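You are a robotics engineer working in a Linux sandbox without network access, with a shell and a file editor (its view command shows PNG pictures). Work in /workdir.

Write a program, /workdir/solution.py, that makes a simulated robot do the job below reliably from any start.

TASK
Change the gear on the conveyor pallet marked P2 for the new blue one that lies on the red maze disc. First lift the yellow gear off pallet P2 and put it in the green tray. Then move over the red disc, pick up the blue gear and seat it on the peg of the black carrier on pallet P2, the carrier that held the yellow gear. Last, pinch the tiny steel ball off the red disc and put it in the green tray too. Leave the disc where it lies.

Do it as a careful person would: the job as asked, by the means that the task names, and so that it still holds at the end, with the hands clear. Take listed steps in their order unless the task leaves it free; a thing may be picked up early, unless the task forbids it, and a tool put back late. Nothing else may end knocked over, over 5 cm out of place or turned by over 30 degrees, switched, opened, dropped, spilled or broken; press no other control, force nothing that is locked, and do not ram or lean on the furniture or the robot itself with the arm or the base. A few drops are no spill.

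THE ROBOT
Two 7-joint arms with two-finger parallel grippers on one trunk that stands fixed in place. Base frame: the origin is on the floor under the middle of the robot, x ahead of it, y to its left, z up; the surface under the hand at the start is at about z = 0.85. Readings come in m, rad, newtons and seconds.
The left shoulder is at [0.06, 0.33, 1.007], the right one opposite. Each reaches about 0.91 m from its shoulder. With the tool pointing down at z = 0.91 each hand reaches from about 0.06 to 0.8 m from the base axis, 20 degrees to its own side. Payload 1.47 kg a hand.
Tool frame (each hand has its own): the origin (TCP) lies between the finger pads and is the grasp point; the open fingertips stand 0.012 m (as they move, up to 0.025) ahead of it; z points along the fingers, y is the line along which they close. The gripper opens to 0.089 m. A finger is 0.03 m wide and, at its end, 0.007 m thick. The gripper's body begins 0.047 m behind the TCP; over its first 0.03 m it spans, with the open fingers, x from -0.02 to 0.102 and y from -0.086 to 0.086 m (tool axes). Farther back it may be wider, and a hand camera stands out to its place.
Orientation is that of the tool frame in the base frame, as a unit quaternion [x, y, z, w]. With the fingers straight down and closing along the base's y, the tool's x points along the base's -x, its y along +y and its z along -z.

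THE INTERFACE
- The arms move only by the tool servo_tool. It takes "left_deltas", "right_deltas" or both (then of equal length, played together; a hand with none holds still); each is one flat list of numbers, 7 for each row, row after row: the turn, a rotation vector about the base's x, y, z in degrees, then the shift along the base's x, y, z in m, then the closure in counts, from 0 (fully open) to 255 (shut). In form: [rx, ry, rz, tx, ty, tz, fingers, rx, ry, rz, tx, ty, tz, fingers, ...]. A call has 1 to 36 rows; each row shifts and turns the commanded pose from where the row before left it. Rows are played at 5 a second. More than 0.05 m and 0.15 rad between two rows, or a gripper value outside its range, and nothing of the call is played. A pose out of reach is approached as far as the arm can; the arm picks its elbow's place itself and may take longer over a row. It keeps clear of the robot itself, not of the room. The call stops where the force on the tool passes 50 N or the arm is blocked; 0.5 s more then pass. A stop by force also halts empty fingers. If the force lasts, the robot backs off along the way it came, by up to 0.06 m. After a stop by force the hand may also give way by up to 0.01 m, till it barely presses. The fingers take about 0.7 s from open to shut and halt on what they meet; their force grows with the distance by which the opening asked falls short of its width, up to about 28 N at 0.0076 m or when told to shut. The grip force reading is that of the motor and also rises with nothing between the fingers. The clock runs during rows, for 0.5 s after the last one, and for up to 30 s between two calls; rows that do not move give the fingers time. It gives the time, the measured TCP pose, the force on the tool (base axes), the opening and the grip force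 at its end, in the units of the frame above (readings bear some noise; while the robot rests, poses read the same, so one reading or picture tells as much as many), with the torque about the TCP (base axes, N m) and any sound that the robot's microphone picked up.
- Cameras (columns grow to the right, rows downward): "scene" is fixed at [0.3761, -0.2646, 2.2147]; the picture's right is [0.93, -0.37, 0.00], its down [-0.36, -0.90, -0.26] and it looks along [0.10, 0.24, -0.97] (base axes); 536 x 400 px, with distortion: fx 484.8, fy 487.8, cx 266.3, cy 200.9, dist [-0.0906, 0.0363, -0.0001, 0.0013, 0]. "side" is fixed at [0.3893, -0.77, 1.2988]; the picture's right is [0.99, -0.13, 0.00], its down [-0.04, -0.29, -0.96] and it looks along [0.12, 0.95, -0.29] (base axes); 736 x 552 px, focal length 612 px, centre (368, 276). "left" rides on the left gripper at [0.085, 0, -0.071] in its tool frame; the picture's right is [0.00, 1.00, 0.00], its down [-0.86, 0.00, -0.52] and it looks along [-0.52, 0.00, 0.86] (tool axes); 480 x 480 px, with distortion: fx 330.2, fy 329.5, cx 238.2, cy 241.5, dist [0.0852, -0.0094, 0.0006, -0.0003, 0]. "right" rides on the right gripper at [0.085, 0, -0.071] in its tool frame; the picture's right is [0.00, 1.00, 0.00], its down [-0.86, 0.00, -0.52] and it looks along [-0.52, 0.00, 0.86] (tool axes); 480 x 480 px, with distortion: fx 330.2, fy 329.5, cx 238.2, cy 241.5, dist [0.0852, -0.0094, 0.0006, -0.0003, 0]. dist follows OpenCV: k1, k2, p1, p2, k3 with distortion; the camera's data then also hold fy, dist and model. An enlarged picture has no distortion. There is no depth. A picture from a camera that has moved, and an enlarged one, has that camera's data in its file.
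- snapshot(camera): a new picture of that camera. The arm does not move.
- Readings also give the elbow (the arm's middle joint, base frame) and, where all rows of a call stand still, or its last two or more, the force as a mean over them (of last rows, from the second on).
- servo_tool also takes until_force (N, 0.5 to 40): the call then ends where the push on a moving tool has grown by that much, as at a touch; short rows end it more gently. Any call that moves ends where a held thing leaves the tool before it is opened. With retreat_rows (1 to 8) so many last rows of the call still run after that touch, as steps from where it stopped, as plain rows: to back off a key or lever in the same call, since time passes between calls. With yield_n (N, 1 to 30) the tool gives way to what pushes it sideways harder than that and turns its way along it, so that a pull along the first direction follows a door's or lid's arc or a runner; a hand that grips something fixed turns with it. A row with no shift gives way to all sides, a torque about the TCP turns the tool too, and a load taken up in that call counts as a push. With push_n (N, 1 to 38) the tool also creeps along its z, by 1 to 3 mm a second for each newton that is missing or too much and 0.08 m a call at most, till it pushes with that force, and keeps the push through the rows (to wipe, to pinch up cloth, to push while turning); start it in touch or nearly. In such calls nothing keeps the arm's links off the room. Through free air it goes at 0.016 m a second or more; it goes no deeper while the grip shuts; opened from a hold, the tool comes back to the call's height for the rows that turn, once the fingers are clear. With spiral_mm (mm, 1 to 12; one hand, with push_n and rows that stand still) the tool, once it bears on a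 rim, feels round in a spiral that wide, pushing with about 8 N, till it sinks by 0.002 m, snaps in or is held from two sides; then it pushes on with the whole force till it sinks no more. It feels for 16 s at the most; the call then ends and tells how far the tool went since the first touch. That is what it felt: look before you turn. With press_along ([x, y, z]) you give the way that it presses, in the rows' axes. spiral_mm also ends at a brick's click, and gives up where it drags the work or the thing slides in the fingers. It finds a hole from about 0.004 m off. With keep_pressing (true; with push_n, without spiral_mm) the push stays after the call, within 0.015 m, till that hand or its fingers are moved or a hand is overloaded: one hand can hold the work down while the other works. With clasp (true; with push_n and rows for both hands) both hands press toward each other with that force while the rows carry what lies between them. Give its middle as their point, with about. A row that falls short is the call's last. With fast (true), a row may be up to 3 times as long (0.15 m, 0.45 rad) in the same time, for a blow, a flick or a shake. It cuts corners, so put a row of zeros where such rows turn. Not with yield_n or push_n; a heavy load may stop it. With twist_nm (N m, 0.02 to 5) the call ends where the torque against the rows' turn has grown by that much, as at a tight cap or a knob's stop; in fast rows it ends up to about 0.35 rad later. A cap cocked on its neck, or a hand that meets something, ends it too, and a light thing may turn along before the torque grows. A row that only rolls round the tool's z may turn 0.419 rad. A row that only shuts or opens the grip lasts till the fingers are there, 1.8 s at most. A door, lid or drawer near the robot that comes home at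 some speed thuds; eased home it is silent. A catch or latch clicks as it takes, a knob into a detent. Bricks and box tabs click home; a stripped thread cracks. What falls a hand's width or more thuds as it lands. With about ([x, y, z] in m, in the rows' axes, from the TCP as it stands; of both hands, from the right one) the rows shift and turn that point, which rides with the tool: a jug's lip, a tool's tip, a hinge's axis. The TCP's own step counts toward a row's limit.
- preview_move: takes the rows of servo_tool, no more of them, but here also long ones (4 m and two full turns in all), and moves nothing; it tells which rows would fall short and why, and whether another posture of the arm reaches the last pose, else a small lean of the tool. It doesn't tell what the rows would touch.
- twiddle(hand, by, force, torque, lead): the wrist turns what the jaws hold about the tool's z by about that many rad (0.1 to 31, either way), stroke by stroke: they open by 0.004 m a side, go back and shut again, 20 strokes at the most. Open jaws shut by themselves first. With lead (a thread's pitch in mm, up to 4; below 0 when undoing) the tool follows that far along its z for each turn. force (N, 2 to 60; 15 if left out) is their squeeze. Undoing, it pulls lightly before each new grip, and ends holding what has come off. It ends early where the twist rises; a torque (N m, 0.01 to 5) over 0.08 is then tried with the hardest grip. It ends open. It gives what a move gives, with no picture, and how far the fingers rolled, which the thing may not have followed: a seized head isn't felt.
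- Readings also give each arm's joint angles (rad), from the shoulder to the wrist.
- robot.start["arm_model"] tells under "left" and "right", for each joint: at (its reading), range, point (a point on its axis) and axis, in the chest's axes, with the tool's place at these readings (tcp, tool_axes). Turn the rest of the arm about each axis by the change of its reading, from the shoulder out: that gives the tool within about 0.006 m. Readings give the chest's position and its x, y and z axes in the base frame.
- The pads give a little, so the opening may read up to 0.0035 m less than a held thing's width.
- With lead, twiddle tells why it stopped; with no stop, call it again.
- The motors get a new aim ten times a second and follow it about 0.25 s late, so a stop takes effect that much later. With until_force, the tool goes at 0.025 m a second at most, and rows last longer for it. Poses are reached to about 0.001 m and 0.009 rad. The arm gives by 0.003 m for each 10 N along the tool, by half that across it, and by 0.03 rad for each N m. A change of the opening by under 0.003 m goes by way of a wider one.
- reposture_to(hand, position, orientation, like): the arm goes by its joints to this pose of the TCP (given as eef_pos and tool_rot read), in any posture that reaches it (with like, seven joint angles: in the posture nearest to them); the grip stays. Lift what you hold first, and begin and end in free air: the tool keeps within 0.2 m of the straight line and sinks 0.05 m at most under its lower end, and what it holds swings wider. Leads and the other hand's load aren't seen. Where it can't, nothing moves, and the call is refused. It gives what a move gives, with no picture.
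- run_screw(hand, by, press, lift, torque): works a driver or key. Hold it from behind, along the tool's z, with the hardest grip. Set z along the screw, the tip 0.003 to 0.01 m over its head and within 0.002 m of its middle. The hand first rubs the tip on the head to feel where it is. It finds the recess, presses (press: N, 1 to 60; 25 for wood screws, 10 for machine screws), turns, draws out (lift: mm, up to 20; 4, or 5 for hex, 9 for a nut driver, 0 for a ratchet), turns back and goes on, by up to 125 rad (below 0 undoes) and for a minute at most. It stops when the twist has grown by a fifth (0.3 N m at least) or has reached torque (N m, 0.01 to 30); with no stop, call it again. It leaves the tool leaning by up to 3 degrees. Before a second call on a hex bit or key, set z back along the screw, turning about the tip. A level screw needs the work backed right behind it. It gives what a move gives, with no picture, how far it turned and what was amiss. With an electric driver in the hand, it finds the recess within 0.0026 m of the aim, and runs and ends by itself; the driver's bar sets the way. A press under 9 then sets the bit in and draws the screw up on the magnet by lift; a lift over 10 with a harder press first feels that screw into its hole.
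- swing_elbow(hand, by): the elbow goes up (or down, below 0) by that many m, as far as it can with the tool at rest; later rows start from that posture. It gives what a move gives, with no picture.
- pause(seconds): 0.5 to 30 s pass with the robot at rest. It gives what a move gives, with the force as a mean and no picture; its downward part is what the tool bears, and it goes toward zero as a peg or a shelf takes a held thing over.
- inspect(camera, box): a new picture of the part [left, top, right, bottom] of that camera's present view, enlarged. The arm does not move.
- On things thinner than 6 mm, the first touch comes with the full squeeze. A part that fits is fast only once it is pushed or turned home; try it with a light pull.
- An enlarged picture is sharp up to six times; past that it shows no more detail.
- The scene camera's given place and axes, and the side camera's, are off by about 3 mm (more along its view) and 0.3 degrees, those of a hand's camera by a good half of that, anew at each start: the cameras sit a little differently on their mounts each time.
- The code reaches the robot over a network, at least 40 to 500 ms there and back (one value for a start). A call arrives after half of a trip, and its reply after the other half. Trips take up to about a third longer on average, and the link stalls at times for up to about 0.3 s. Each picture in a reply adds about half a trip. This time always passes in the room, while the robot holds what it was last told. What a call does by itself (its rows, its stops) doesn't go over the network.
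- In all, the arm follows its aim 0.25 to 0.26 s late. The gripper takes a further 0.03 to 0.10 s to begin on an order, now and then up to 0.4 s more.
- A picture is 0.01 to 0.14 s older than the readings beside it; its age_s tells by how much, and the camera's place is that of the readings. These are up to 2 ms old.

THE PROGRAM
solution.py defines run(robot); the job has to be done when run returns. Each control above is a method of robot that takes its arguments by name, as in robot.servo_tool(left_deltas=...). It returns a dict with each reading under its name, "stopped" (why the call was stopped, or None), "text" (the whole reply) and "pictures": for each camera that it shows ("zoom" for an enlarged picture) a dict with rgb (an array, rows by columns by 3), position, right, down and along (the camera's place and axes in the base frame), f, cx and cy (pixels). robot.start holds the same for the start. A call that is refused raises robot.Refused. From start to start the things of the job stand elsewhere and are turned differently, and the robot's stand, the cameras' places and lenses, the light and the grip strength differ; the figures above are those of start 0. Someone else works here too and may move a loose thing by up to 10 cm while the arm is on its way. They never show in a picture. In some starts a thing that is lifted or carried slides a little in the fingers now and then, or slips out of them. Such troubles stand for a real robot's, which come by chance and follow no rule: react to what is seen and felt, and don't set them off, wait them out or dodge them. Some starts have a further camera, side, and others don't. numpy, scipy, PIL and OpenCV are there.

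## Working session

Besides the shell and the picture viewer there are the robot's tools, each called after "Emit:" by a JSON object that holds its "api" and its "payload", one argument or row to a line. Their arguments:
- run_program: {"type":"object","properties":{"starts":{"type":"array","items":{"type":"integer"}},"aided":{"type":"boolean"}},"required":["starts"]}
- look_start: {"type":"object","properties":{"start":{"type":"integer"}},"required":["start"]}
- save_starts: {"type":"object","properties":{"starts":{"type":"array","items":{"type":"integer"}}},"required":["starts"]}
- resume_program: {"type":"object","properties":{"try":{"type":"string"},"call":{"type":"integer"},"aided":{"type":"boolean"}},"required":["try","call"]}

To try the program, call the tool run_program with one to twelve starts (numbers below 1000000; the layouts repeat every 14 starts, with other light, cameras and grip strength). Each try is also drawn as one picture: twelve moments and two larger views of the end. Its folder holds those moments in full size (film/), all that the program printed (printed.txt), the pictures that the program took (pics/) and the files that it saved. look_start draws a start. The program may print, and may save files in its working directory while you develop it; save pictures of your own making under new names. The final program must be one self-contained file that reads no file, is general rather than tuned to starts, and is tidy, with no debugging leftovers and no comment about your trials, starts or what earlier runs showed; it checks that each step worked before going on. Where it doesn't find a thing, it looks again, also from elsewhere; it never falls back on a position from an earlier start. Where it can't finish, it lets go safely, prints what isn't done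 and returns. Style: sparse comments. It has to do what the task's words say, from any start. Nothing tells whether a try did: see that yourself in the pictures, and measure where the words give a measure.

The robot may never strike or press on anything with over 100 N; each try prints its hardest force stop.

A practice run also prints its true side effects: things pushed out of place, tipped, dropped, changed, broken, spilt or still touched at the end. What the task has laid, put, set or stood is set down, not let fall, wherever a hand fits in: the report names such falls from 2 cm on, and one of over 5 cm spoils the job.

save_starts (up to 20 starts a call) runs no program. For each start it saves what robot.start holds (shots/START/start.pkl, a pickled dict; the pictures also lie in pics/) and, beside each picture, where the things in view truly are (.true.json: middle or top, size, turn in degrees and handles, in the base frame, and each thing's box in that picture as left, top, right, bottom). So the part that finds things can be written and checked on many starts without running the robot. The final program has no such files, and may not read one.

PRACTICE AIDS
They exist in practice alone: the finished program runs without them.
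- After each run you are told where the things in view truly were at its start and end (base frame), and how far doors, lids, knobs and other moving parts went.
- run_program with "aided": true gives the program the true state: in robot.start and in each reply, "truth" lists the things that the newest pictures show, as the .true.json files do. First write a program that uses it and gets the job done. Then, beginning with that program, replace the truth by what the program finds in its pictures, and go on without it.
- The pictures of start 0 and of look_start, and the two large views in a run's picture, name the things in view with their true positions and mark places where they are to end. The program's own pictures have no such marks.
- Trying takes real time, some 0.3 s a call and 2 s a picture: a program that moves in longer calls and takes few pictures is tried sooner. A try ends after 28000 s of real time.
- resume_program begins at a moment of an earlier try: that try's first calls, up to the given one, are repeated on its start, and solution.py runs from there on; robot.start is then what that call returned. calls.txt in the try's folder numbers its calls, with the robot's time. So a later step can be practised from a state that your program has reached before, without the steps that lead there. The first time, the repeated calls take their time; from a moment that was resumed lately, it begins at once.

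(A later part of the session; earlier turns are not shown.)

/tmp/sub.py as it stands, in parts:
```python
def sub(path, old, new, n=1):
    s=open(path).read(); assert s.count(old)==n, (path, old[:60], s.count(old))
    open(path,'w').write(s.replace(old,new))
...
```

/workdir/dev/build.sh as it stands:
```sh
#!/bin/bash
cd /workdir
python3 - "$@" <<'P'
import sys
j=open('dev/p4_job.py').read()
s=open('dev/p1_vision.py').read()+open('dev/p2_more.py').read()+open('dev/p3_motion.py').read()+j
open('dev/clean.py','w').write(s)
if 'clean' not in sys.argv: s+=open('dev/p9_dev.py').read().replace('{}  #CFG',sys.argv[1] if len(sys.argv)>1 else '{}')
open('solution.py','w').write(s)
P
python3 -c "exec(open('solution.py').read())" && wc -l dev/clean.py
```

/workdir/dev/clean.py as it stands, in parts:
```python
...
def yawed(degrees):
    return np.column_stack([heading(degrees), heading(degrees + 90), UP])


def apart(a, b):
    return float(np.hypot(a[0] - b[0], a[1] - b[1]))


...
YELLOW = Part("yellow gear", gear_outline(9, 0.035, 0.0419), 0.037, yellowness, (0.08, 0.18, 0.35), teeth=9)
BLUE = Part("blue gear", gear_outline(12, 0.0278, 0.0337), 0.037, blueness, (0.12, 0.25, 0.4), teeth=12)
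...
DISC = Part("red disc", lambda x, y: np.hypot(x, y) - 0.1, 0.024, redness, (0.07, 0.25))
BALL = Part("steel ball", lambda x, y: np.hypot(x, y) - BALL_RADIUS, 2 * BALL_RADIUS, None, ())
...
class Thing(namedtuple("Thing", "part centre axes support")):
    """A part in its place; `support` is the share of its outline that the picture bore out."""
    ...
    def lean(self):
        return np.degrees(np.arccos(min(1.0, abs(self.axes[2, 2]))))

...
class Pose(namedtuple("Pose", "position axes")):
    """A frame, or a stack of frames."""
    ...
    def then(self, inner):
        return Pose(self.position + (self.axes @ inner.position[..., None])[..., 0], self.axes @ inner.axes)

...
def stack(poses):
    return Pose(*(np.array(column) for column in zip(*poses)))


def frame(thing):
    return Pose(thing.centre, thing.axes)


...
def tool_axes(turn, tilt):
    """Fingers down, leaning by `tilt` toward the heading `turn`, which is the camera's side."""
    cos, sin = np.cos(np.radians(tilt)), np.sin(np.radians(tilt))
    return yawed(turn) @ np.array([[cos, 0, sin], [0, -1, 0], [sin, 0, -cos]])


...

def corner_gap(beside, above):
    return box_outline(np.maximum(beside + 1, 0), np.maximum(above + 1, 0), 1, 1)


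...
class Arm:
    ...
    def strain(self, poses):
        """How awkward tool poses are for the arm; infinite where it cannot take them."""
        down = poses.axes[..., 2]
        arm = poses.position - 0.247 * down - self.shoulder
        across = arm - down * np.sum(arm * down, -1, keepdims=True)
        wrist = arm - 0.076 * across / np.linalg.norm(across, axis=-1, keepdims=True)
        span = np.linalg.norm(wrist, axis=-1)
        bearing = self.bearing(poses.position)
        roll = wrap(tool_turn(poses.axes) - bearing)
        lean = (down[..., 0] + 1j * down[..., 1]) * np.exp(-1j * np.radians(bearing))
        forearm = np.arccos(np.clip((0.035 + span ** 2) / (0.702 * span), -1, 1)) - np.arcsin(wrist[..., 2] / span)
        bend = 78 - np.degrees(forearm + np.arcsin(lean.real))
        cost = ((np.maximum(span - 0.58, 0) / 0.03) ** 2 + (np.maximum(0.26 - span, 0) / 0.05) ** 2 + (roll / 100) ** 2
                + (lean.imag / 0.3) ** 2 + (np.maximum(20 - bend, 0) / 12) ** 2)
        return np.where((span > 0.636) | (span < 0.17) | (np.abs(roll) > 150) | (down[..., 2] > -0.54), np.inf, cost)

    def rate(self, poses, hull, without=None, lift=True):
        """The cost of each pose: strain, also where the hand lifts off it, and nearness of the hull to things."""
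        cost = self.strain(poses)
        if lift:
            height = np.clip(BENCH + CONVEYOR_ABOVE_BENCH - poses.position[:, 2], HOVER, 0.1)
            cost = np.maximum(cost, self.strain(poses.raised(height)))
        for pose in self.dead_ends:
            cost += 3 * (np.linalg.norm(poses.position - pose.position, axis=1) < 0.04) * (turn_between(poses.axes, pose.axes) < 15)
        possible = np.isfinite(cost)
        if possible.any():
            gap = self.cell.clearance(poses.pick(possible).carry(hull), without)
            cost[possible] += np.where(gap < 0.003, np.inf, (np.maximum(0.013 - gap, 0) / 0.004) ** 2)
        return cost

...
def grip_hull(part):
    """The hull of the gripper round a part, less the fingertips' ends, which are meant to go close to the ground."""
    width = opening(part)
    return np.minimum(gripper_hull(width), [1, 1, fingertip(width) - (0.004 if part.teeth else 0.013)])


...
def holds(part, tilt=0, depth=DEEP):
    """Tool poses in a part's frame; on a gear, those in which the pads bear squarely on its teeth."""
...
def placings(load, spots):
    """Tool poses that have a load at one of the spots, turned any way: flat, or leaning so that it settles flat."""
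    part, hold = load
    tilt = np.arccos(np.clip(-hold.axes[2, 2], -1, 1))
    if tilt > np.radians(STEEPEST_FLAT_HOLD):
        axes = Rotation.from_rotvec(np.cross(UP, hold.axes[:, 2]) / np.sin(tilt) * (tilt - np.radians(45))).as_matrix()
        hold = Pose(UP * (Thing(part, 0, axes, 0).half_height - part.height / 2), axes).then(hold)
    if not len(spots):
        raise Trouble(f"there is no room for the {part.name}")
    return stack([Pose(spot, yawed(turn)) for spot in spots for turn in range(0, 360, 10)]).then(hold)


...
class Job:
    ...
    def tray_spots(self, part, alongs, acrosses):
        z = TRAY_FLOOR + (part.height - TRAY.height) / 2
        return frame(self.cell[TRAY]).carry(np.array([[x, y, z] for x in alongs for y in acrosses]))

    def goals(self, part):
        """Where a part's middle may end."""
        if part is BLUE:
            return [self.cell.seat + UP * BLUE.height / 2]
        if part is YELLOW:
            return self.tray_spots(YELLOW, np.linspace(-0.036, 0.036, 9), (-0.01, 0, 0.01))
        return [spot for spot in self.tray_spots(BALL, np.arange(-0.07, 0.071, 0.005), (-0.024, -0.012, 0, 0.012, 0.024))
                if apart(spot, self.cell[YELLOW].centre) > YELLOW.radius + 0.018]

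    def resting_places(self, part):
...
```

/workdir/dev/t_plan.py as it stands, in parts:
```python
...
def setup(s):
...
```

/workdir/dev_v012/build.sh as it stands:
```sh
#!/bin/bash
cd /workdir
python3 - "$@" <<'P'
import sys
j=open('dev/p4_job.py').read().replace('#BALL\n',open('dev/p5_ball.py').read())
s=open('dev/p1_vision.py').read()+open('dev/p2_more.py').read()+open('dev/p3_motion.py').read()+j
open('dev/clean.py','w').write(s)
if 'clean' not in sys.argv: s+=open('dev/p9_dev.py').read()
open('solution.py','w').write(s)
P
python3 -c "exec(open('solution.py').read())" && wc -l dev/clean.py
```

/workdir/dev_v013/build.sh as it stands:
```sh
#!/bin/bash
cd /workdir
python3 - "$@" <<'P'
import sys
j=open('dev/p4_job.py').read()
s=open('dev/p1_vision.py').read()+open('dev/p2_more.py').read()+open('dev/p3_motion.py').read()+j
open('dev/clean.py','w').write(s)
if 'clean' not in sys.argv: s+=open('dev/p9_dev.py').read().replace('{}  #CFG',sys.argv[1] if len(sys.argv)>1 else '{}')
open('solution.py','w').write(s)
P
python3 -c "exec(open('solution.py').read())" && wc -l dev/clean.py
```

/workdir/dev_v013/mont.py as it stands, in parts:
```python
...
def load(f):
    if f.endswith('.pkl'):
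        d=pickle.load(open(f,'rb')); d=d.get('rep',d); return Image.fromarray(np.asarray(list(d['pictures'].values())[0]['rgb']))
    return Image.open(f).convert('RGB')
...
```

```bash
cd /workdir && cat dev/p9_dev.py; cat dev/t_route.py; cat dev/t_plan.py; cat dev/short.sh; cat /tmp/sub.py; ls runs shots
```

```text
# ================= development harness
import pickle as _pk, time as _tm, traceback as _tb
_run = run
NAMES = {YELLOW: '9-tooth gear', BLUE: '12-tooth gear', TRAY: 'passed-parts tray', DISC: 'maze disc', CARRIER: 'carrier', BALL: 'steel ball'}
LOG = []
CFG = {}  #CFG
def log(*a):
    LOG.append(' '.join(str(x) for x in a)); open('log.txt', 'w').write('\n'.join(LOG) + '\n')
class Proxy:
    def __init__(s, r):
        s.r = r; s.start = r.start; s.Refused = r.Refused; s.T = {}; s.tag = ''; s.n = 0; s.last = r.start; s.note(r.start); s.calls = 0
        s.drops = 0; s.rng = np.random.default_rng(int(r.start['pictures']['scene']['rgb'][::7, ::7].sum()) + CFG.get('seed', 0)) if 'scene' in r.start['pictures'] else np.random.default_rng(0)
    def note(s, rep):
        for t in rep.get('truth', []) or []:
            old = s.T.get(t['name'])
            if old and 'centre' in t and t['name'] in NAMES.values() and np.linalg.norm(np.subtract(old['centre'], t['centre'])) > 0.004:
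                log('      truth', t['name'], t['centre'], 'tilt', t.get('tilt'))
            s.T[t['name']] = t
    def __getattr__(s, name):
        f = getattr(s.r, name)
        def call(**k):
            if name == 'servo_tool' and CFG.get('drops', 0) > s.drops:
                hh = 'left' if 'left_deltas' in k else 'right'; d = np.reshape(k[hh + '_deltas'], (-1, 7)).copy()
                if d[0, 6] == 255 and CFG.get('wmin', .05) < s.last[hh + '_gripper_width'] < CFG.get('wmax', 1) and len(d) > 5 and 'until_force' not in k and s.rng.random() < CFG['p']:
                    i = s.rng.integers(int(len(d) * CFG.get('from', 0)), len(d)); d = d[:i + 2]; d[i:, 6] = 0; s.drops += 1
                    r0 = f(**{hh + '_deltas': d.ravel().tolist()}); s.calls += 1; s.note(r0); log('FORCED DROP row', i, r0[hh + '_eef_pos'])
                    k = {hh + '_deltas': [0, 0, 0, 0, 0, .02, 0] * 2 + [0, 0, 0, 0, 0, 0, 255] * 6}
            rep = f(**k); s.calls += 1; s.note(rep)
            if name in ('snapshot', 'inspect'):
                s.n += 1
                _pk.dump({'rep': rep, 'T': dict(s.T), 'last': {a: b for a, b in s.last.items() if a not in ('pictures', 'truth')}}, open(f'p{s.n:02d}{s.tag}.pkl', 'wb'))
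                log(f'   #{s.calls} picture {s.n}', name, k['camera'], s.tag); s.tag = ''
            elif 'time_s' in rep:
                h = 'left' if 'left_deltas' in k else 'right'
                d = np.reshape(k.get(h + '_deltas', [0] * 7), (-1, 7))
                err = (np.array(rep[h + '_eef_pos']) - s.last[h + '_eef_pos'] - d[:, 3:6].sum(0)) * 1e3
                A = Rotation.from_quat(rep[h + '_tool_rot']).as_matrix()
                ex = [f'{a}:{str(b)[:60]}' for a, b in rep.items() if not a.startswith(('left_', 'right_', 'chest', 'time_s', 'text', 'pictures', 'truth', 'right joints allow', 'left joints allow', 'stopped in')) and b]
                log(f'   #{s.calls} t{rep["time_s"]}', h[0], f'{len(d)}r', rep[h + '_eef_pos'], f'az{tool_turn(A):.0f} tilt{np.degrees(np.arccos(min(1,-A[2,2]))):.0f}', 'err', err.round(1).tolist(), 'w', rep[h + '_gripper_width'],
                    'j', np.round(rep[h + '_joint angles'], 1).tolist(), 'F', rep[h + '_force'], {a: b for a, b in k.items() if 'deltas' not in a} or '', *ex)
                s.last = rep
            return rep
        return call
def _err(job, th):
    t = job.robot.T.get(NAMES[th.part])
    if not t: return np.round(th.centre, 4).tolist()
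    c = np.array(t.get('centre', t.get('top'))) - (th.part is CARRIER) * UP * .0025
    return f'{np.round(th.centre,3).tolist()} err {np.round((th.centre - c) * 1e3, 1).tolist()}'
def _hook(name, after):
    f = getattr(Job, name)
    def g(self, *a, **k):
        t0 = _tm.process_time(); r = f(self, *a, **k); after(self, r, _tm.process_time() - t0, *a); return r
    setattr(Job, name, g)
def _seen(job, r, dt, part, view):
    th = job.cell.get(part)
    log(' see', part.name, r, *((_err(job, th), f'yaw {th.yaw:.0f} lean {th.lean:.1f} sup {th.support:.2f}') if r else ()), f'{dt:.1f}s')
_hook('see', _seen); _hook('see_roughly', _seen)
def _load(job, r, dt, arm, view):
    if arm.load.part is BALL: return
    th = Thing(arm.load.part, *arm.pose.then(arm.load.hold.inverse()), 0)
    log(' load', _err(job, th), 'hold', np.round(arm.load.hold.inverse().position * 1e3, 1).tolist(), f'tilt {np.degrees(np.arccos(min(1,-arm.load.hold.axes[2,2]))):.1f}', 'cam', np.round(np.median(arm.fingertip_errors or [[0,0]],axis=0) * 1e3, 1).tolist())
_hook('see_load', _load)
_hook('plan', lambda job, r, dt, part, depth: log('PLAN', part.name, depth, r and (r[0].name, round(np.degrees(np.arccos(abs(r[1].axes[0,2,2])))), r[2]), f'{dt:.1f}s'))
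_hook('scan_for_ball', lambda job, r, dt, *a: log(' scan', _err(job, r), f'sup {r.support:.2f}', f'{dt:.1f}s'))
_hook('see_ball', lambda job, r, dt, *a: log(' ball', r, _err(job, job.cell[BALL]), f'sup {job.cell[BALL].support:.2f}', f'{dt:.1f}s'))
_hook('draw_clear', lambda job, r, dt, part: log('DREW'))
def _misplace(name):
    f = getattr(Job, name)
    def g(self, arm, *a, **k):
        todo = self.__dict__.setdefault('todo', {n: list(x) for n, x in CFG.get('place', {}).items()})
        part, c, rng = arm.load.part, self.cell, self.robot.rng
        kinds = todo.get(part.name[0], [])
        if not kinds or not (name == 'seat' or k.get('in_tray')): return f(self, arm, *a, **k)
        kind = kinds.pop(0); load = arm.load
        if isinstance(kind, tuple): kind = kind[rng.integers(len(kind))]
        left = np.cross(c.inward, UP); flat = c.seat * [1, 1, 0]; lean = 0
        if kind == 'corner': spot = frame(c[TRAY]).carry(np.array([[rng.choice([-1, 1]) * (.092 - part.radius), rng.choice([-1, 1]) * (.062 - part.radius), .035 + .025]]))[0]
        if kind == 'conv': spot = flat + left * rng.uniform(-.15, .05) + c.inward * (.09 + part.radius) + UP * .95
        if kind == 'belt': spot = flat + left * rng.choice([-.18, .18]) + UP * 1.015
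        if kind == 'pallet': spot = c.seat + left * rng.uniform(-.05, .05) + c.inward * rng.uniform(0, .05) + UP * .045
        if kind == 'disc': spot = c[DISC].centre + heading(rng.uniform(-130, -30)) * rng.uniform(.1, .125) + UP * .04
        if kind == 'bench': spot = flat + left * rng.uniform(-.2, -.08) + c.inward * rng.uniform(.2, .3) + UP * (BENCH + part.height / 2 + .003)
        if kind in ('edge', 'flip'): spot = flat + left * rng.uniform(-.2, -.1) + c.inward * .26 + UP * (BENCH + part.radius + .003); lean = 90
        arm.load = load
        P = stack([Pose(spot, yawed(t) @ Rotation.from_rotvec([0, 0, 0]).as_matrix()) for t in range(0, 360, 10)])
        if lean:
            y = load.hold.axes[:, 1]
            P = stack([Pose(spot, yawed(t) @ Rotation.from_rotvec(y * sg * np.radians(75 if kind == 'edge' else 140)).as_matrix()) for t in range(0, 360, 10) for sg in (-1, 1)])
        P = P.then(load.hold); cost = arm.rate(P, grip_hull(part), part)
        if not np.isfinite(cost.min()): log('CANNOT MISPLACE', kind); return f(self, arm, *a, **k)
        goal = P.pick(cost.argmin()); arm.travel(goal); arm.set_fingers(opening(part)); log('MISPLACED', kind, spot.round(3)); print('misplaced', kind)
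        arm.load = None; c.note_fall(part, spot); arm.rise(.04)
        raise Trouble('misplaced')
    setattr(Job, name, g)
_misplace('set_down'); _misplace('seat')
_init = Trouble.__init__
def _ti(self, *a): log('TROUBLE', *a); _init(self, *a)
Trouble.__init__ = _ti
def run(robot):
    p = Proxy(robot)
    try: _run(p)
    except Exception: log(_tb.format_exc()); print(_tb.format_exc()[-700:])
    print('end', p.last['time_s'], 'pictures', p.n)
exec(open('/workdir/dev/t_plan.py').read().split("if __name__")[0])
def route(job,part):
    c=job.cell; arm,tilt,rest=job.plan(part,DEEP); hull=grip_hull(part)
    g=arm.choose(frame(c[part]).then(tilt),hull,part); arm.load=hold_on(c.pop(part),g)
    p=arm.choose(placings(arm.load,job.goals(part) if rest is None else [rest]),hull,part)
    arm.readings[arm.name+'_eef_pos']=g.position+UP*.03; arm.readings[arm.name+'_tool_rot']=Rotation.from_matrix(g.axes).as_quat(); arm.readings[arm.name+'_gripper_width']=1.96*part.radius
    out=[]; arm.follow=out.extend; arm.check_arrival=lambda g:0
    t0=time.time(); arm.travel(p.backed(.04 if rest is not None else .097 if part is YELLOW else .05))
    P=stack(out); dup=[i for i in range(1,len(out)) if np.allclose(out[i].position,out[i-1].position)]
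    print(' ',part.name[0],arm.name[0],round(np.degrees(np.arccos(abs(tilt.axes[0,2,2])))),len(out),'rows strain %.1f gap %.0f %.1fs'%(arm.strain(P).max(),1e3*c.clearance(P.carry(arm.hull())).min(),time.time()-t0),[out[i].position.round(2).tolist() for i in dup])
    c[part]=Thing(part,*p.then(arm.load.hold.inverse()),1); arm.load=None
    return rest
for s in map(int,sys.argv[1:]):
    job,c,T=setup(s); print(s)
    while route(job,YELLOW) is not None: pass
    while route(job,BLUE) is not None: pass
import sys,pickle,json,glob,time
exec(open('/workdir/dev/clean.py').read())
class R: pass
def setup(s):
    d=pickle.load(open(f'shots/{s}/start.pkl','rb')); T={}
    for f in glob.glob(f'shots/{s}/pics/*.true.json')+glob.glob(f'shots/{s+14}/pics/*.true.json'):
        for t in json.load(open(f))['things']: T[t['name']]=t
    r=R(); r.start=d; job=Job(r); c=job.cell
    y=np.array(T['9-tooth gear']['centre']); b=np.array(T['12-tooth gear']['centre'])
    c[YELLOW]=Thing(YELLOW,y,yawed(-73),1); c[BLUE]=Thing(BLUE,b,yawed(-90),1); c[DISC]=Thing(DISC,b+[-.02,0,-.03],yawed(0),1)
    c[TRAY]=Thing(TRAY,np.array(T['good tray']['top'][:2]+[.885]),yawed(T['good tray']['yaw']),1); c[CARRIER]=Thing(CARRIER,y-UP*.021,yawed(90),1)
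    return job,c,T
def show(job,part,s=''):
    c=job.cell; t0=time.time(); plan=job.plan(part,DEEP)
    if not plan: print(s,part.name,'NO PLAN'); return None
    arm,tilt,rest=plan; hull=grip_hull(part); H=tilt
    P=frame(c[part]).then(H); g=arm.choose(P,hull,part); L=hold_on(c[part],g); Q=placings(L,job.goals(part) if rest is None else [rest]); p=arm.choose(Q,hull,part)
    print(s,part.name[:6],arm.name[0],round(np.degrees(np.arccos(abs(tilt.axes[0,2,2])))),'pick az %.0f c %.1f gap %.1f'%(tool_turn(g.axes),arm.rate(P,hull,part).min(),1e3*c.clearance(g.carry(hull),part)),'place',p.position.round(3),'az %.0f c %.1f gap %.1f'%(tool_turn(p.axes),arm.rate(Q,hull,part).min(),1e3*c.clearance(p.carry(hull),part)),'' if rest is None else 'RELAY',f'{time.time()-t0:.1f}s')
    t=Thing(part,*p.then(L.hold.inverse()),1)
    c[part]=t if t.lean<1 else Thing(part,rest,yawed(0),1)
    return rest
if __name__=='__main__':
  for s in map(int,sys.argv[1:]):
    job,c,T=setup(s)
    while show(job,YELLOW,s) is not None: pass
    c[BLUE]=Thing(BLUE,job.goals(BLUE)[0],yawed(0),1)
    c[BALL]=Thing(BALL,np.array(T['steel ball']['centre']) if 'steel ball' in T else c[DISC].centre+[-.07,-.03,.016],yawed(0),1)
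    while show(job,BALL,s) is not None: pass
#!/bin/bash
# short.sh run_dir  : compact log
sed 's/ j \[[^]]*\]//; s/ F \[[^]]*\]//; s/\(tilt[0-9]*\) err \[[^]]*\]/\1/; s/stopped:stopped in row \([0-9]*\) ([a-z]* hand): /STOP\1 /; s/{.until_force.: \([0-9.]*\)}/uf\1/; s/, /,/g; s/  */ /g; s/ cam .*//' $1/log.txt | grep -v ' picture ' | cut -c1-130
def sub(path, old, new, n=1):
    s=open(path).read(); assert s.count(old)==n, (path, old[:60], s.count(old))
    open(path,'w').write(s.replace(old,new))
v='/workdir/dev/p1_vision.py'; w='/workdir/dev/p2_more.py'; m='/workdir/dev/p3_motion.py'; j='/workdir/dev/p4_job.py'; b='/workdir/dev/p5_ball.py'; h='/workdir/dev/p9_dev.py'
runs:
002_start3
003_start3
004_start0
005_start0
007_start0
008_start0
008_start3
008_start8
009_start1
009_start2
009_start3
009_start4
009_start5
009_start6
010_start10
010_start2
010_start6
010_start9
011_start11
011_start12
011_start4
011_start7
012_start13
012_start14
012_start15
012_start16
012_start17
012_start18
012_start19
012_start20
012_start21
012_start22
012_start4
012_start8
013_start18
013_start20
013_start23
013_start24
013_start4
013_start8
014_start25
014_start26
014_start27
014_start28
014_start29
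014_start30
014_start31
014_start32
015_start28
015_start29
015_start33
015_start36
016_start36

shots:
0
1
10
11
12
13
14
15
16
17
18
19
2
20
21
22
23
24
25
26
27
28
29
3
30
31
32
33
4
5
6
7
8
9
```

```bash
cd /workdir && python3 dev/t_plan.py 8 9 && python3 dev/t_route.py 8 9; grep -h -i "other arm" runs/*/log.txt | cut -c1-260; python3 - <<'P'
import json,glob
for s in range(14):
    T={}
    for f in glob.glob(f'shots/{s}/pics/*.true.json')+glob.glob(f'shots/{s+14}/pics/*.true.json'):
        for t in json.load(open(f))['things']: T[t['name']]=t
    print(s,T['good tray']['top'],T['good tray']['yaw'],T['9-tooth gear']['centre'],T['12-tooth gear']['centre'])
P
```

```text
8 yellow r 12 pick az 57 c 0.5 gap 11.9 place [0.248 0.245 0.877] az 80 c 0.1 gap 12.1  1.8s
8 steel  l 0 pick az -70 c 0.0 gap 12.8 place [0.293 0.199 0.879] az -40 c 1.4 gap 9.2  0.8s
9 yellow r 12 pick az 57 c 0.5 gap 11.9 place [0.239 0.258 0.877] az 90 c 0.3 gap 11.3  1.6s
9 steel  l 0 pick az -70 c 0.0 gap 12.8 place [0.294 0.216 0.879] az -30 c 1.4 gap 9.6  0.8s
8
  y r 12 36 rows strain 0.4 gap 21 0.2s [[0.58, -0.19, 1.08], [0.4, -0.21, 1.08], [0.4, -0.21, 0.98], [0.25, 0.25, 1.07], [0.25, 0.25, 0.97]]
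  b r 12 16 rows strain 0.2 gap 27 0.1s [[0.4, -0.19, 0.97], [0.4, -0.19, 1.07], [0.58, -0.19, 1.09]]
9
  y r 12 38 rows strain 0.4 gap 14 0.2s [[0.58, -0.19, 1.08], [0.4, -0.21, 1.08], [0.4, -0.21, 0.98], [0.24, 0.26, 1.08], [0.24, 0.26, 0.97]]
  b r 12 16 rows strain 0.2 gap 27 0.2s [[0.4, -0.19, 0.97], [0.4, -0.19, 1.07], [0.58, -0.19, 1.09]]
   #76 t133.3 r 17r [0.2012, 0.2688, 0.9675] az140 tilt0 err [1.8, -2.6, 64.5] w 0.0081 j [1.1, 0.5, 0.4, 1.3, -0.2, 1.3, -1.0] F [0.2, -0.2, 0.3] {'until_force': 6} right hand out of reach, approached as far as the arm can:row 2 (row 2: the arm would meet the
   #77 t134.2 r 20r [0.2011, 0.2689, 0.9676] az140 tilt0 err [1.7, -2.5, 76.6] w 0.0081 j [1.1, 0.5, 0.4, 1.3, -0.2, 1.3, -1.0] F [-0.2, 0.1, -0.4] {'until_force': 6} right hand out of reach, approached as far as the arm can:row 1 (row 1: the arm would meet th
   #21 t65.5 r 5r [0.2074, 0.2226, 1.0173] az-167 tilt13 err [-0.3, 0.1, 10.7] w 0.0825 j [1.2, 0.4, 0.1, 1.3, 0.2, 1.5, -2.1] F [-0.4, 0.4, -1.9]  right hand out of reach, approached as far as the arm can:row 4 (row 4: the arm would meet the other arm; short 
   #59 t149.6 r 18r [0.2493, 0.2453, 0.9806] az80 tilt12 err [-0.1, -1.5, 66.0] w 0.0826 j [1.0, 0.3, 0.3, 1.7, -0.1, 1.0, -0.1] F [0.4, -0.4, -1.0] {'until_force': 6} right hand out of reach, approached as far as the arm can:row 2 (row 2: the arm would meet t
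0 [0.511, 0.196, 0.854] 179.0 [0.733, -0.144, 1.026] [0.46, -0.06, 0.892]
1 [0.536, 0.146, 0.854] 18.0 [0.733, -0.194, 1.026] [0.46, -0.11, 0.892]
2 [0.486, 0.235, 0.854] -30.0 [0.733, -0.143, 1.026] [0.46, -0.06, 0.892]
3 [0.471, 0.461, 0.854] 110.0 [0.783, -0.094, 1.026] [0.51, -0.01, 0.892]
4 [0.507, 0.442, 0.854] 83.0 [0.733, -0.144, 1.026] [0.46, -0.06, 0.892]
5 [0.346, 0.171, 0.854] -84.0 [0.683, -0.194, 1.026] [0.41, -0.11, 0.892]
6 [0.539, 0.287, 0.854] 86.0 [0.783, -0.143, 1.026] [0.51, -0.06, 0.892]
7 [0.424, 0.345, 0.854] 83.0 [0.783, -0.144, 1.026] [0.51, -0.06, 0.892]
8 [0.249, 0.232, 0.854] 143.0 [0.583, -0.194, 1.026] [0.31, -0.11, 0.892]
9 [0.242, 0.245, 0.854] 151.0 [0.583, -0.194, 1.026] [0.31, -0.11, 0.892]
10 [0.513, 0.426, 0.854] 115.0 [0.733, -0.144, 1.026] [0.46, -0.06, 0.892]
11 [0.47, 0.267, 0.854] -6.0 [0.733, -0.144, 1.026] [0.46, -0.06, 0.892]
12 [0.395, 0.304, 0.854] -10.0 [0.683, -0.144, 1.026] [0.41, -0.06, 0.892]
13 [0.414, 0.268, 0.854] -78.0 [0.683, -0.144, 1.026] [0.41, -0.06, 0.892]
```

```bash
cd /workdir && python3 - <<'P'
exec(open('/tmp/sub.py').read())
sub(m,'''        cost = ((np.maximum(span - 0.58, 0) / 0.03) ** 2 + (np.maximum(0.26 - span, 0) / 0.05) ** 2 + (roll / 100) ** 2
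                + (lean.imag / 0.3) ** 2 + (np.maximum(20 - bend, 0) / 12) ** 2)
        return np.where((span > 0.636) | (span < 0.17) | (np.abs(roll) > 150) | (down[..., 2] > -0.54), np.inf, cost)
''','''        to_other_arm = np.linalg.norm((poses.position - self.shoulder * [1, -1, 1])[..., :2], axis=-1)
        cost = (penalty(span - 0.58, 0.03) + penalty(0.26 - span, 0.05) + penalty(20 - bend, 12)
                + penalty(0.26 - to_other_arm, 0.02) + (roll / 100) ** 2 + (lean.imag / 0.3) ** 2)
        possible = (span > 0.17) & (span < 0.636) & (to_other_arm > 0.225) & (np.abs(roll) < 150) & (down[..., 2] < -0.54)
        return np.where(possible, cost, np.inf)
''')
sub(m,'''np.where(gap < 0.003, np.inf, (np.maximum(0.013 - gap, 0) / 0.004) ** 2)''','''np.where(gap < 0.003, np.inf, penalty(0.013 - gap, 0.004))''')
sub(m,'''def corner_gap(beside, above):''','''def penalty(excess, scale):
    return (np.maximum(excess, 0) / scale) ** 2


def corner_gap(beside, above):''')
P
dev/build.sh && python3 dev/t_plan.py 5 8 9 12 && python3 dev/t_route.py 8 9
```

```text
1331 dev/clean.py
5 yellow r 22 pick az 37 c 0.6 gap 10.9 place [0.355 0.181 0.879] az 30 c 1.4 gap 9.2  2.1s
5 steel  r 0 pick az 30 c 0.0 gap 12.8 place [0.352 0.116 0.879] az 90 c 1.4 gap 8.4  1.0s
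8 yellow r 12 pick az 57 c 0.5 gap 11.9 place [0.269 0.229 0.877] az 20 c 4.4 gap 7.4  0.9s
8 steel ball NO PLAN
9 yellow r 12 pick az 57 c 0.5 gap 11.9 place [0.33  0.07  0.873] az 60 c 0.1 gap 11.9 RELAY 1.2s
9 yellow l 12 pick az -40 c 0.1 gap 11.9 place [0.239 0.258 0.877] az 90 c 4.1 gap 11.3  0.7s
9 steel  l 0 pick az -70 c 0.0 gap 12.8 place [0.294 0.216 0.879] az -30 c 1.4 gap 9.6  0.7s
12 yellow r 22 pick az 37 c 0.5 gap 10.9 place [0.406 0.312 0.879] az 60 c 0.9 gap 9.6  1.3s
12 steel  l 0 pick az -50 c 0.0 gap 12.8 place [0.336 0.314 0.879] az -10 c 0.9 gap 9.9  0.8s
8
  y r 12 31 rows strain 2.4 gap 25 0.1s [[0.58, -0.19, 1.08], [0.4, -0.21, 1.08], [0.4, -0.21, 0.98], [0.27, 0.23, 0.97]]
  b r 12 16 rows strain 0.2 gap 27 0.1s [[0.4, -0.19, 0.97], [0.4, -0.19, 1.07], [0.58, -0.19, 1.09]]
9
  y r 12 27 rows strain 0.4 gap 24 0.2s [[0.58, -0.19, 1.08], [0.4, -0.21, 1.08], [0.4, -0.21, 0.98], [0.33, 0.07, 0.95], [0.33, 0.07, 0.91]]
  y l 12 27 rows strain 1.7 gap 14 0.1s [[0.33, 0.07, 0.95], [0.24, 0.26, 1.08], [0.24, 0.26, 0.97]]
  b r 12 16 rows strain 0.2 gap 27 0.1s [[0.4, -0.19, 0.97], [0.4, -0.19, 1.07], [0.58, -0.19, 1.09]]
```

```bash
cd /workdir && cat > dev/t_ballroom.py <<'P'
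exec(open('/workdir/dev/t_plan.py').read().split("if __name__")[0])
tilts=eval(sys.argv[1])
def bplac(spots):
    hold=holds(BALL).pick(0)
    return stack([Pose(spot,yawed(turn)@Rotation.from_rotvec([0,np.radians(t),0]).as_matrix()) for spot in spots for turn in range(0,360,10) for t in tilts]).then(hold)
for s in map(int,sys.argv[2:]):
    job,c,T=setup(s)
    c[BALL]=Thing(BALL,np.array(T['steel ball']['centre']) if 'steel ball' in T else c[DISC].centre+[-.07,-.03,.016],yawed(0),1)
    c[BLUE]=Thing(BLUE,job.goals(BLUE)[0],yawed(0),1)
    pick=[a.rate(frame(c[BALL]).then(holds(BALL)),grip_hull(BALL),BALL).min() for a in job.arms]
    out=[]
    for spot in job.tray_spots(YELLOW,(-.036,-.018,0,.018,.036),(0,)):
        c[YELLOW]=Thing(YELLOW,spot,yawed(0),1); g=job.goals(BALL)
        out.append('/'.join('%.1f'%a.rate(bplac(g),grip_hull(BALL),BALL).min() for a in job.arms) if g else 'none')
    print(s,'pick',np.round(pick,1),out)
P
(python3 dev/t_ballroom.py "(0,)" 0 1 2 3 4 5 6 7 8 9 10 11 12 13 > /tmp/a.txt &  python3 dev/t_ballroom.py "(-20,-10,0,10,20)" 3 4 5 8 9 10 12 > /tmp/b.txt; wait); cat /tmp/a.txt; echo; cat /tmp/b.txt; nproc
```

```text
0 pick [0. 0.] ['0.7/2.8', '0.7/2.8', '3.3/5.1', '6.2/inf', '3.2/inf']
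1 pick [0. 0.] ['3.5/inf', '4.4/inf', '4.2/4.0', '1.0/0.9', '1.0/0.9']
2 pick [0. 0.] ['0.6/inf', '2.3/inf', '2.6/inf', '0.6/inf', '0.6/inf']
3 pick [0. 0.] ['1.3/inf', '1.3/inf', '3.2/inf', '1.2/inf', '1.2/inf']
4 pick [0. 0.] ['1.3/inf', '1.3/inf', '3.9/inf', '1.4/inf', '1.4/inf']
5 pick [0. 0.] ['1.2/1.1', '1.2/1.2', '3.1/2.9', '1.4/1.2', '1.3/1.1']
6 pick [2.4 0.1] ['1.5/inf', '1.8/inf', '4.3/inf', '1.6/inf', '1.5/inf']
7 pick [0. 0.] ['1.4/inf', '1.4/inf', '4.1/inf', '1.6/inf', '1.6/inf']
8 pick [0.3 0.6] ['inf/inf', 'inf/inf', '5.0/5.3', '1.4/1.4', '1.4/1.4']
9 pick [0.  0.4] ['inf/inf', 'inf/inf', '3.8/3.9', '1.4/1.4', '1.4/1.4']
10 pick [0. 0.] ['1.4/inf', '1.7/inf', '3.6/inf', '1.5/inf', '1.5/inf']
11 pick [0. 0.] ['1.0/inf', '2.3/inf', '3.5/inf', '1.0/inf', '1.0/inf']
12 pick [0. 0.] ['0.6/inf', '0.6/inf', '2.6/inf', '0.7/inf', '0.6/inf']
13 pick [0. 0.] ['1.2/2.5', '1.2/2.5', '3.8/5.1', '1.4/inf', '1.3/inf']

3 pick [0. 0.] ['1.3/inf', '1.3/inf', '2.2/inf', '1.2/inf', '1.2/inf']
4 pick [0. 0.] ['1.3/inf', '1.3/inf', '2.4/inf', '1.4/inf', '1.4/inf']
5 pick [0. 0.] ['1.2/1.1', '1.2/1.2', '2.4/2.3', '1.4/1.2', '1.3/1.1']
8 pick [0.3 0.6] ['3.7/inf', '4.1/inf', '3.8/2.7', '1.4/1.4', '1.4/1.4']
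9 pick [0.  0.4] ['3.6/inf', '3.7/inf', '3.8/2.5', '1.4/1.4', '1.4/1.4']
10 pick [0. 0.] ['1.4/inf', '1.7/inf', '2.9/inf', '1.5/inf', '1.5/inf']
12 pick [0. 0.] ['0.6/3.7', '0.6/5.7', '1.2/10.2', '0.7/9.7', '0.6/4.6']
2
```

```bash
cd /workdir && python3 - <<'P'
exec(open('/tmp/sub.py').read())
sub(j,'''    return stack([Pose(spot, yawed(turn)) for spot in spots for turn in range(0, 360, 10)]).then(hold)
''','''    leans = [tool_axes(0, lean) @ tool_axes(0, 0) for lean in ((0,) if part.teeth else (0, -18, 18))]
    turns = [yawed(turn) @ lean for lean in leans for turn in range(0, 360, 10)]
    return stack([Pose(spot, axes) for spot in spots for axes in turns]).then(hold)
''')
sub(j,'''        return [spot for spot in self.tray_spots(BALL, np.arange(-0.07, 0.071, 0.005), (-0.024, -0.012, 0, 0.012, 0.024))
                if apart(spot, self.cell[YELLOW].centre) > YELLOW.radius + 0.018]
''','''        return [spot for spot in self.tray_spots(BALL, np.linspace(-0.07, 0.07, 21), (-0.016, 0, 0.016))
                if YELLOW not in self.cell or apart(spot, self.cell[YELLOW].centre) > YELLOW.radius + 0.018]
''')
P
dev/build.sh && sed -i 's/^tilts=eval(sys.argv\[1\])/tilts=0/; s/a.rate(bplac(g)/a.rate(placings(Load(BALL,holds(BALL).pick(0)),g)/' dev/t_ballroom.py && time python3 dev/t_ballroom.py 0 0 1 2 3 4 5 6 7 8 9 10 11 12 13; python3 dev/t_plan.py 0 5 8 9 12
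```

```text
1333 dev/clean.py
0 pick [0. 0.] ['0.7/3.0', '0.7/3.0', '2.5/4.4', '2.9/5.9', '2.5/3.3']
1 pick [0. 0.] ['3.7/2.8', '5.3/5.9', '2.6/2.5', '1.0/1.0', '1.0/1.0']
2 pick [0. 0.] ['1.3/5.1', '2.3/9.9', '1.9/inf', '0.6/inf', '0.6/5.5']
3 pick [0. 0.] ['1.3/inf', '1.3/inf', '2.5/inf', '1.2/inf', '1.2/inf']
4 pick [0. 0.] ['1.3/inf', '1.3/inf', '3.4/inf', '1.4/inf', '1.4/inf']
5 pick [0. 0.] ['1.2/1.1', '1.2/1.2', '4.0/4.0', '1.4/1.2', '1.3/1.1']
6 pick [2.4 0.1] ['1.5/inf', '1.8/inf', '4.4/inf', '1.6/8.8', '1.5/8.8']
7 pick [0. 0.] ['1.4/inf', '1.4/inf', '3.5/inf', '1.6/4.8', '1.6/4.8']
8 pick [0.3 0.6] ['4.5/inf', '4.7/inf', '3.4/3.6', '1.4/1.5', '1.4/1.4']
9 pick [0.  0.4] ['3.7/inf', '3.9/inf', '2.7/2.8', '1.5/1.4', '1.5/1.4']
10 pick [0. 0.] ['1.4/inf', '1.7/inf', '4.9/inf', '1.5/inf', '1.5/inf']
11 pick [0. 0.] ['1.0/6.7', '2.3/inf', '3.8/inf', '1.0/8.7', '1.0/6.4']
12 pick [0. 0.] ['0.6/4.0', '0.6/8.6', '1.9/inf', '0.7/inf', '0.6/6.2']
13 pick [0. 0.] ['1.2/2.7', '1.2/2.7', '2.8/3.9', '1.4/6.0', '1.4/3.3']
0 yellow r 22 pick az 37 c 1.6 gap 10.9 place [0.52  0.206 0.879] az 70 c 1.0 gap 9.6  1.3s
0 steel  l 0 pick az -50 c 0.0 gap 12.8 place [0.455 0.197 0.879] az -0 c 1.4 gap 8.3  1.1s
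5 yellow r 22 pick az 37 c 0.6 gap 10.9 place [0.355 0.181 0.879] az 30 c 1.4 gap 9.2  1.9s
5 steel  r 0 pick az 30 c 0.0 gap 12.8 place [0.352 0.115 0.879] az 90 c 1.3 gap 8.6  1.1s
8 yellow r 12 pick az 57 c 0.5 gap 11.9 place [0.269 0.229 0.877] az 20 c 4.4 gap 7.4  0.8s
8 steel  l 0 pick az -70 c 0.3 gap 12.8 place [0.19  0.262 0.878] az -59 c 6.4 gap 5.2  0.3s
9 yellow r 12 pick az 57 c 0.5 gap 11.9 place [0.33  0.07  0.873] az 60 c 0.1 gap 11.9 RELAY 1.3s
9 yellow l 12 pick az -40 c 0.1 gap 11.9 place [0.239 0.258 0.877] az 90 c 4.1 gap 11.3  0.7s
9 steel  l 0 pick az -70 c 0.0 gap 12.8 place [0.291 0.218 0.879] az -30 c 2.1 gap 8.4  0.9s
12 yellow r 22 pick az 37 c 0.5 gap 10.9 place [0.406 0.312 0.879] az 60 c 0.9 gap 9.6  1.2s
12 steel  l 0 pick az -50 c 0.0 gap 12.8 place [0.34  0.314 0.879] az -10 c 1.5 gap 8.6  0.9s
real	0m35.304s
user	0m28.718s
sys	0m6.207s
```

```bash
cd /workdir && python3 - <<'P'
import re,glob,numpy as np
for f in sorted(glob.glob('runs/*/log.txt')):
    for l in open(f):
        mm=re.search(r't[\d.]+ ([lr]) \d+r \[([^\]]*)\] az(-?\d+) tilt(\d+) err \[([^\]]*)\] w ([\d.]+) j (\[[^\]]*\])',l)
        if not mm: continue
        p=np.array(eval(mm[2])); d=np.hypot(p[0]-.06,p[1]-.33)
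        if d<.25 and p[2]<.93: print(f.split('/')[1],mm[1],p.round(3),'d %.3f'%d,'az',mm[3],'tilt',mm[4],'err',mm[5],mm[7],l[-90:].strip() if 'reach' in l else '')
P
```

```text
008_start8 r [0.251 0.229 0.902] d 0.216 az 79 tilt 0 err -0.5, 0.8, -0.3 [1.0, 0.5, 0.2, 1.6, -0.1, 1.1, -0.1] 
008_start8 r [0.252 0.228 0.891] d 0.217 az 80 tilt 0 err 0.6, -0.4, 0.9 [1.0, 0.5, 0.2, 1.6, -0.1, 1.0, -0.1] 
008_start8 r [0.251 0.228 0.88 ] d 0.217 az 80 tilt 0 err 0.2, -0.6, 17.4 [1.0, 0.5, 0.2, 1.6, -0.1, 1.0, -0.1] 
008_start8 r [0.251 0.227 0.88 ] d 0.217 az 80 tilt 0 err -0.5, -0.7, 0.0 [1.0, 0.5, 0.2, 1.6, -0.1, 1.0, -0.1] 
008_start8 r [0.25  0.229 0.917] d 0.215 az 80 tilt 0 err -0.8, 2.0, -0.2 [1.0, 0.5, 0.3, 1.6, -0.1, 1.1, -0.1] 
010_start9 r [0.245 0.244 0.903] d 0.204 az 90 tilt 0 err -1.0, 0.8, 0.8 [0.8, 0.6, 0.6, 1.5, -0.3, 1.1, -0.1] 
010_start9 r [0.245 0.244 0.89 ] d 0.204 az 90 tilt 0 err -1.6, 0.5, -0.4 [0.8, 0.6, 0.6, 1.6, -0.3, 1.1, -0.1] 
010_start9 r [0.247 0.242 0.883] d 0.206 az 90 tilt 0 err 0.5, -1.0, 19.4 [0.8, 0.6, 0.6, 1.6, -0.3, 1.1, -0.1] 
010_start9 r [0.247 0.243 0.883] d 0.206 az 90 tilt 0 err 0.2, 1.0, 0.1 [0.8, 0.6, 0.6, 1.6, -0.3, 1.1, -0.1] 
010_start9 r [0.246 0.243 0.92 ] d 0.205 az 90 tilt 0 err -1.3, 0.1, 0.2 [0.8, 0.6, 0.6, 1.5, -0.3, 1.2, -0.1] 
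012_start22 r [0.254 0.242 0.921] d 0.213 az 70 tilt 0 err -1.2, 0.4, 0.1 [1.5, 0.5, -0.3, 1.5, 0.2, 1.1, -0.1] 
012_start22 r [0.255 0.244 0.91 ] d 0.214 az 69 tilt 1 err 0.2, 1.9, 0.8 [1.5, 0.5, -0.3, 1.5, 0.2, 1.1, -0.1] 
012_start22 r [0.254 0.242 0.897] d 0.213 az 69 tilt 1 err -0.8, 0.1, 14.8 [1.5, 0.5, -0.3, 1.6, 0.2, 1.1, -0.1] 
012_start22 r [0.255 0.242 0.897] d 0.214 az 69 tilt 1 err 0.9, -0.1, 0.0 [1.5, 0.5, -0.3, 1.6, 0.2, 1.1, -0.1] 
012_start8 r [0.255 0.239 0.903] d 0.215 az 70 tilt 1 err -1.1, -0.0, -0.3 [1.1, 0.5, 0.2, 1.6, -0.1, 1.1, 0.1] 
012_start8 r [0.255 0.239 0.892] d 0.215 az 70 tilt 0 err -1.1, 0.6, 0.9 [1.1, 0.5, 0.2, 1.6, -0.1, 1.1, 0.1] 
012_start8 r [0.256 0.238 0.879] d 0.217 az 70 tilt 0 err 0.1, -0.0, 14.6 [1.1, 0.5, 0.2, 1.6, -0.1, 1.0, 0.1] 
012_start8 r [0.256 0.238 0.879] d 0.217 az 70 tilt 1 err 0.0, 0.1, 0.0 [1.1, 0.5, 0.2, 1.6, -0.1, 1.1, 0.1] 
012_start8 r [0.256 0.238 0.916] d 0.217 az 70 tilt 1 err 0.1, -0.6, 0.1 [1.1, 0.5, 0.2, 1.5, -0.1, 1.1, 0.1] 
013_start23 r [0.239 0.256 0.908] d 0.194 az 90 tilt 12 err -0.5, -2.1, 0.5 [0.9, 0.4, 0.4, 1.8, -0.2, 0.8, -0.2] 
013_start23 r [0.241 0.257 0.896] d 0.195 az 91 tilt 13 err 1.3, -0.7, -0.3 [0.9, 0.4, 0.4, 1.8, -0.2, 0.7, -0.2] 
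013_start23 r [0.24  0.259 0.881] d 0.194 az 90 tilt 12 err 0.3, 0.9, 14.9 [0.9, 0.5, 0.4, 1.8, -0.2, 0.7, -0.2] 
013_start23 r [0.24  0.259 0.881] d 0.194 az 90 tilt 12 err -0.1, 0.0, 0.0 [0.9, 0.5, 0.4, 1.8, -0.2, 0.7, -0.2] 
013_start23 r [0.24  0.258 0.918] d 0.194 az 90 tilt 12 err -0.3, -0.4, -0.0 [0.9, 0.4, 0.4, 1.7, -0.1, 0.8, -0.2] 
013_start8 r [0.252 0.245 0.908] d 0.210 az 80 tilt 12 err 2.0, -0.3, -0.4 [1.1, 0.4, 0.2, 1.8, -0.1, 0.8, -0.1] 
013_start8 r [0.249 0.245 0.897] d 0.207 az 80 tilt 13 err -0.8, -0.4, 0.6 [1.1, 0.4, 0.2, 1.8, -0.0, 0.7, -0.1] 
013_start8 r [0.249 0.245 0.882] d 0.208 az 80 tilt 13 err -0.7, -0.3, 15.7 [1.1, 0.4, 0.2, 1.8, -0.1, 0.7, -0.1] 
013_start8 r [0.249 0.245 0.882] d 0.207 az 80 tilt 13 err -0.1, 0.0, 0.0 [1.1, 0.4, 0.2, 1.8, -0.1, 0.7, -0.1] 
013_start8 r [0.249 0.246 0.918] d 0.207 az 80 tilt 13 err 0.1, 1.0, -0.6 [1.1, 0.4, 0.2, 1.8, -0.0, 0.8, -0.1] 
015_start36 r [0.264 0.233 0.904] d 0.225 az 30 tilt 12 err 0.5, -0.5, -0.8 [1.0, 0.4, 0.3, 1.8, -0.3, 0.9, 1.0] 
015_start36 r [0.263 0.234 0.893] d 0.224 az 30 tilt 13 err -0.4, 0.5, 0.1 [1.0, 0.4, 0.3, 1.8, -0.3, 0.8, 1.0] 
015_start36 r [0.263 0.234 0.877] d 0.225 az 30 tilt 12 err 0.4, 0.5, 14.8 [1.1, 0.4, 0.2, 1.8, -0.3, 0.8, 1.0] 
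015_start36 r [0.263 0.234 0.877] d 0.225 az 30 tilt 13 err 0.0, 0.0, 0.0 [1.1, 0.4, 0.2, 1.8, -0.3, 0.8, 1.0] 
015_start36 r [0.263 0.234 0.914] d 0.224 az 30 tilt 13 err -0.8, 0.4, -0.3 [1.1, 0.4, 0.2, 1.8, -0.3, 0.9, 0.9] 
015_start36 r [0.209 0.262 0.907] d 0.164 az -20 tilt 0 err -1.2, -0.1, 1.0 [0.8, 0.7, 0.8, 1.5, -0.5, 1.2, 2.0] 
015_start36 r [0.21  0.261 0.894] d 0.165 az -20 tilt 1 err -0.1, -0.7, -0.1 [0.8, 0.7, 0.8, 1.5, -0.5, 1.2, 2.0] 
015_start36 r [0.21  0.262 0.879] d 0.164 az -20 tilt 0 err -0.0, 0.5, 15.5 [0.8, 0.7, 0.8, 1.5, -0.5, 1.1, 2.0] 
015_start36 r [0.21  0.262 0.879] d 0.164 az -20 tilt 0 err 0.0, 0.0, 0.0 [0.8, 0.7, 0.8, 1.5, -0.5, 1.1, 2.0] 
015_start36 r [0.21  0.262 0.887] d 0.164 az -20 tilt 0 err -0.3, 0.1, -0.4 [0.8, 0.7, 0.8, 1.5, -0.5, 1.2, 2.0] 
```

```bash
cd /workdir && python3 - <<'P'
exec(open('/tmp/sub.py').read())
sub(m,'penalty(0.26 - to_other_arm, 0.02)','penalty(0.22 - to_other_arm, 0.02)')
sub(m,'(to_other_arm > 0.225) & ','(to_other_arm > 0.16) & ')
P
dev/build.sh && python3 dev/t_plan.py 8 9 22 23; python3 dev/t_ballroom.py 0 8 9
```

```text
1333 dev/clean.py
8 yellow r 12 pick az 57 c 0.5 gap 11.9 place [0.248 0.245 0.877] az 80 c 0.6 gap 12.1  1.8s
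8 steel  l 0 pick az -70 c 0.0 gap 12.8 place [0.294 0.198 0.879] az -40 c 1.4 gap 9.2  0.9s
9 yellow r 12 pick az 57 c 0.5 gap 11.9 place [0.255 0.249 0.877] az 40 c 0.9 gap 10.3  1.8s
9 steel  l 0 pick az -70 c 0.0 gap 12.8 place [0.306 0.221 0.878] az -29 c 6.9 gap 4.5  0.3s
22 yellow r 12 pick az 57 c 0.5 gap 11.9 place [0.248 0.245 0.877] az 80 c 0.6 gap 12.1  1.5s
22 steel  l 0 pick az -70 c 0.0 gap 12.8 place [0.294 0.198 0.879] az -40 c 1.4 gap 9.2  0.9s
23 yellow r 12 pick az 57 c 0.5 gap 11.9 place [0.255 0.249 0.877] az 40 c 0.9 gap 10.3  1.5s
23 steel  l 0 pick az -70 c 0.0 gap 12.8 place [0.306 0.221 0.878] az -29 c 6.9 gap 4.5  0.4s
8 pick [0.  0.6] ['4.5/5.9', '4.7/11.0', '3.4/3.6', '1.4/1.5', '1.4/1.4']
9 pick [0.  0.4] ['3.7/8.0', '3.9/inf', '2.7/2.8', '1.5/1.4', '1.5/1.4']
```

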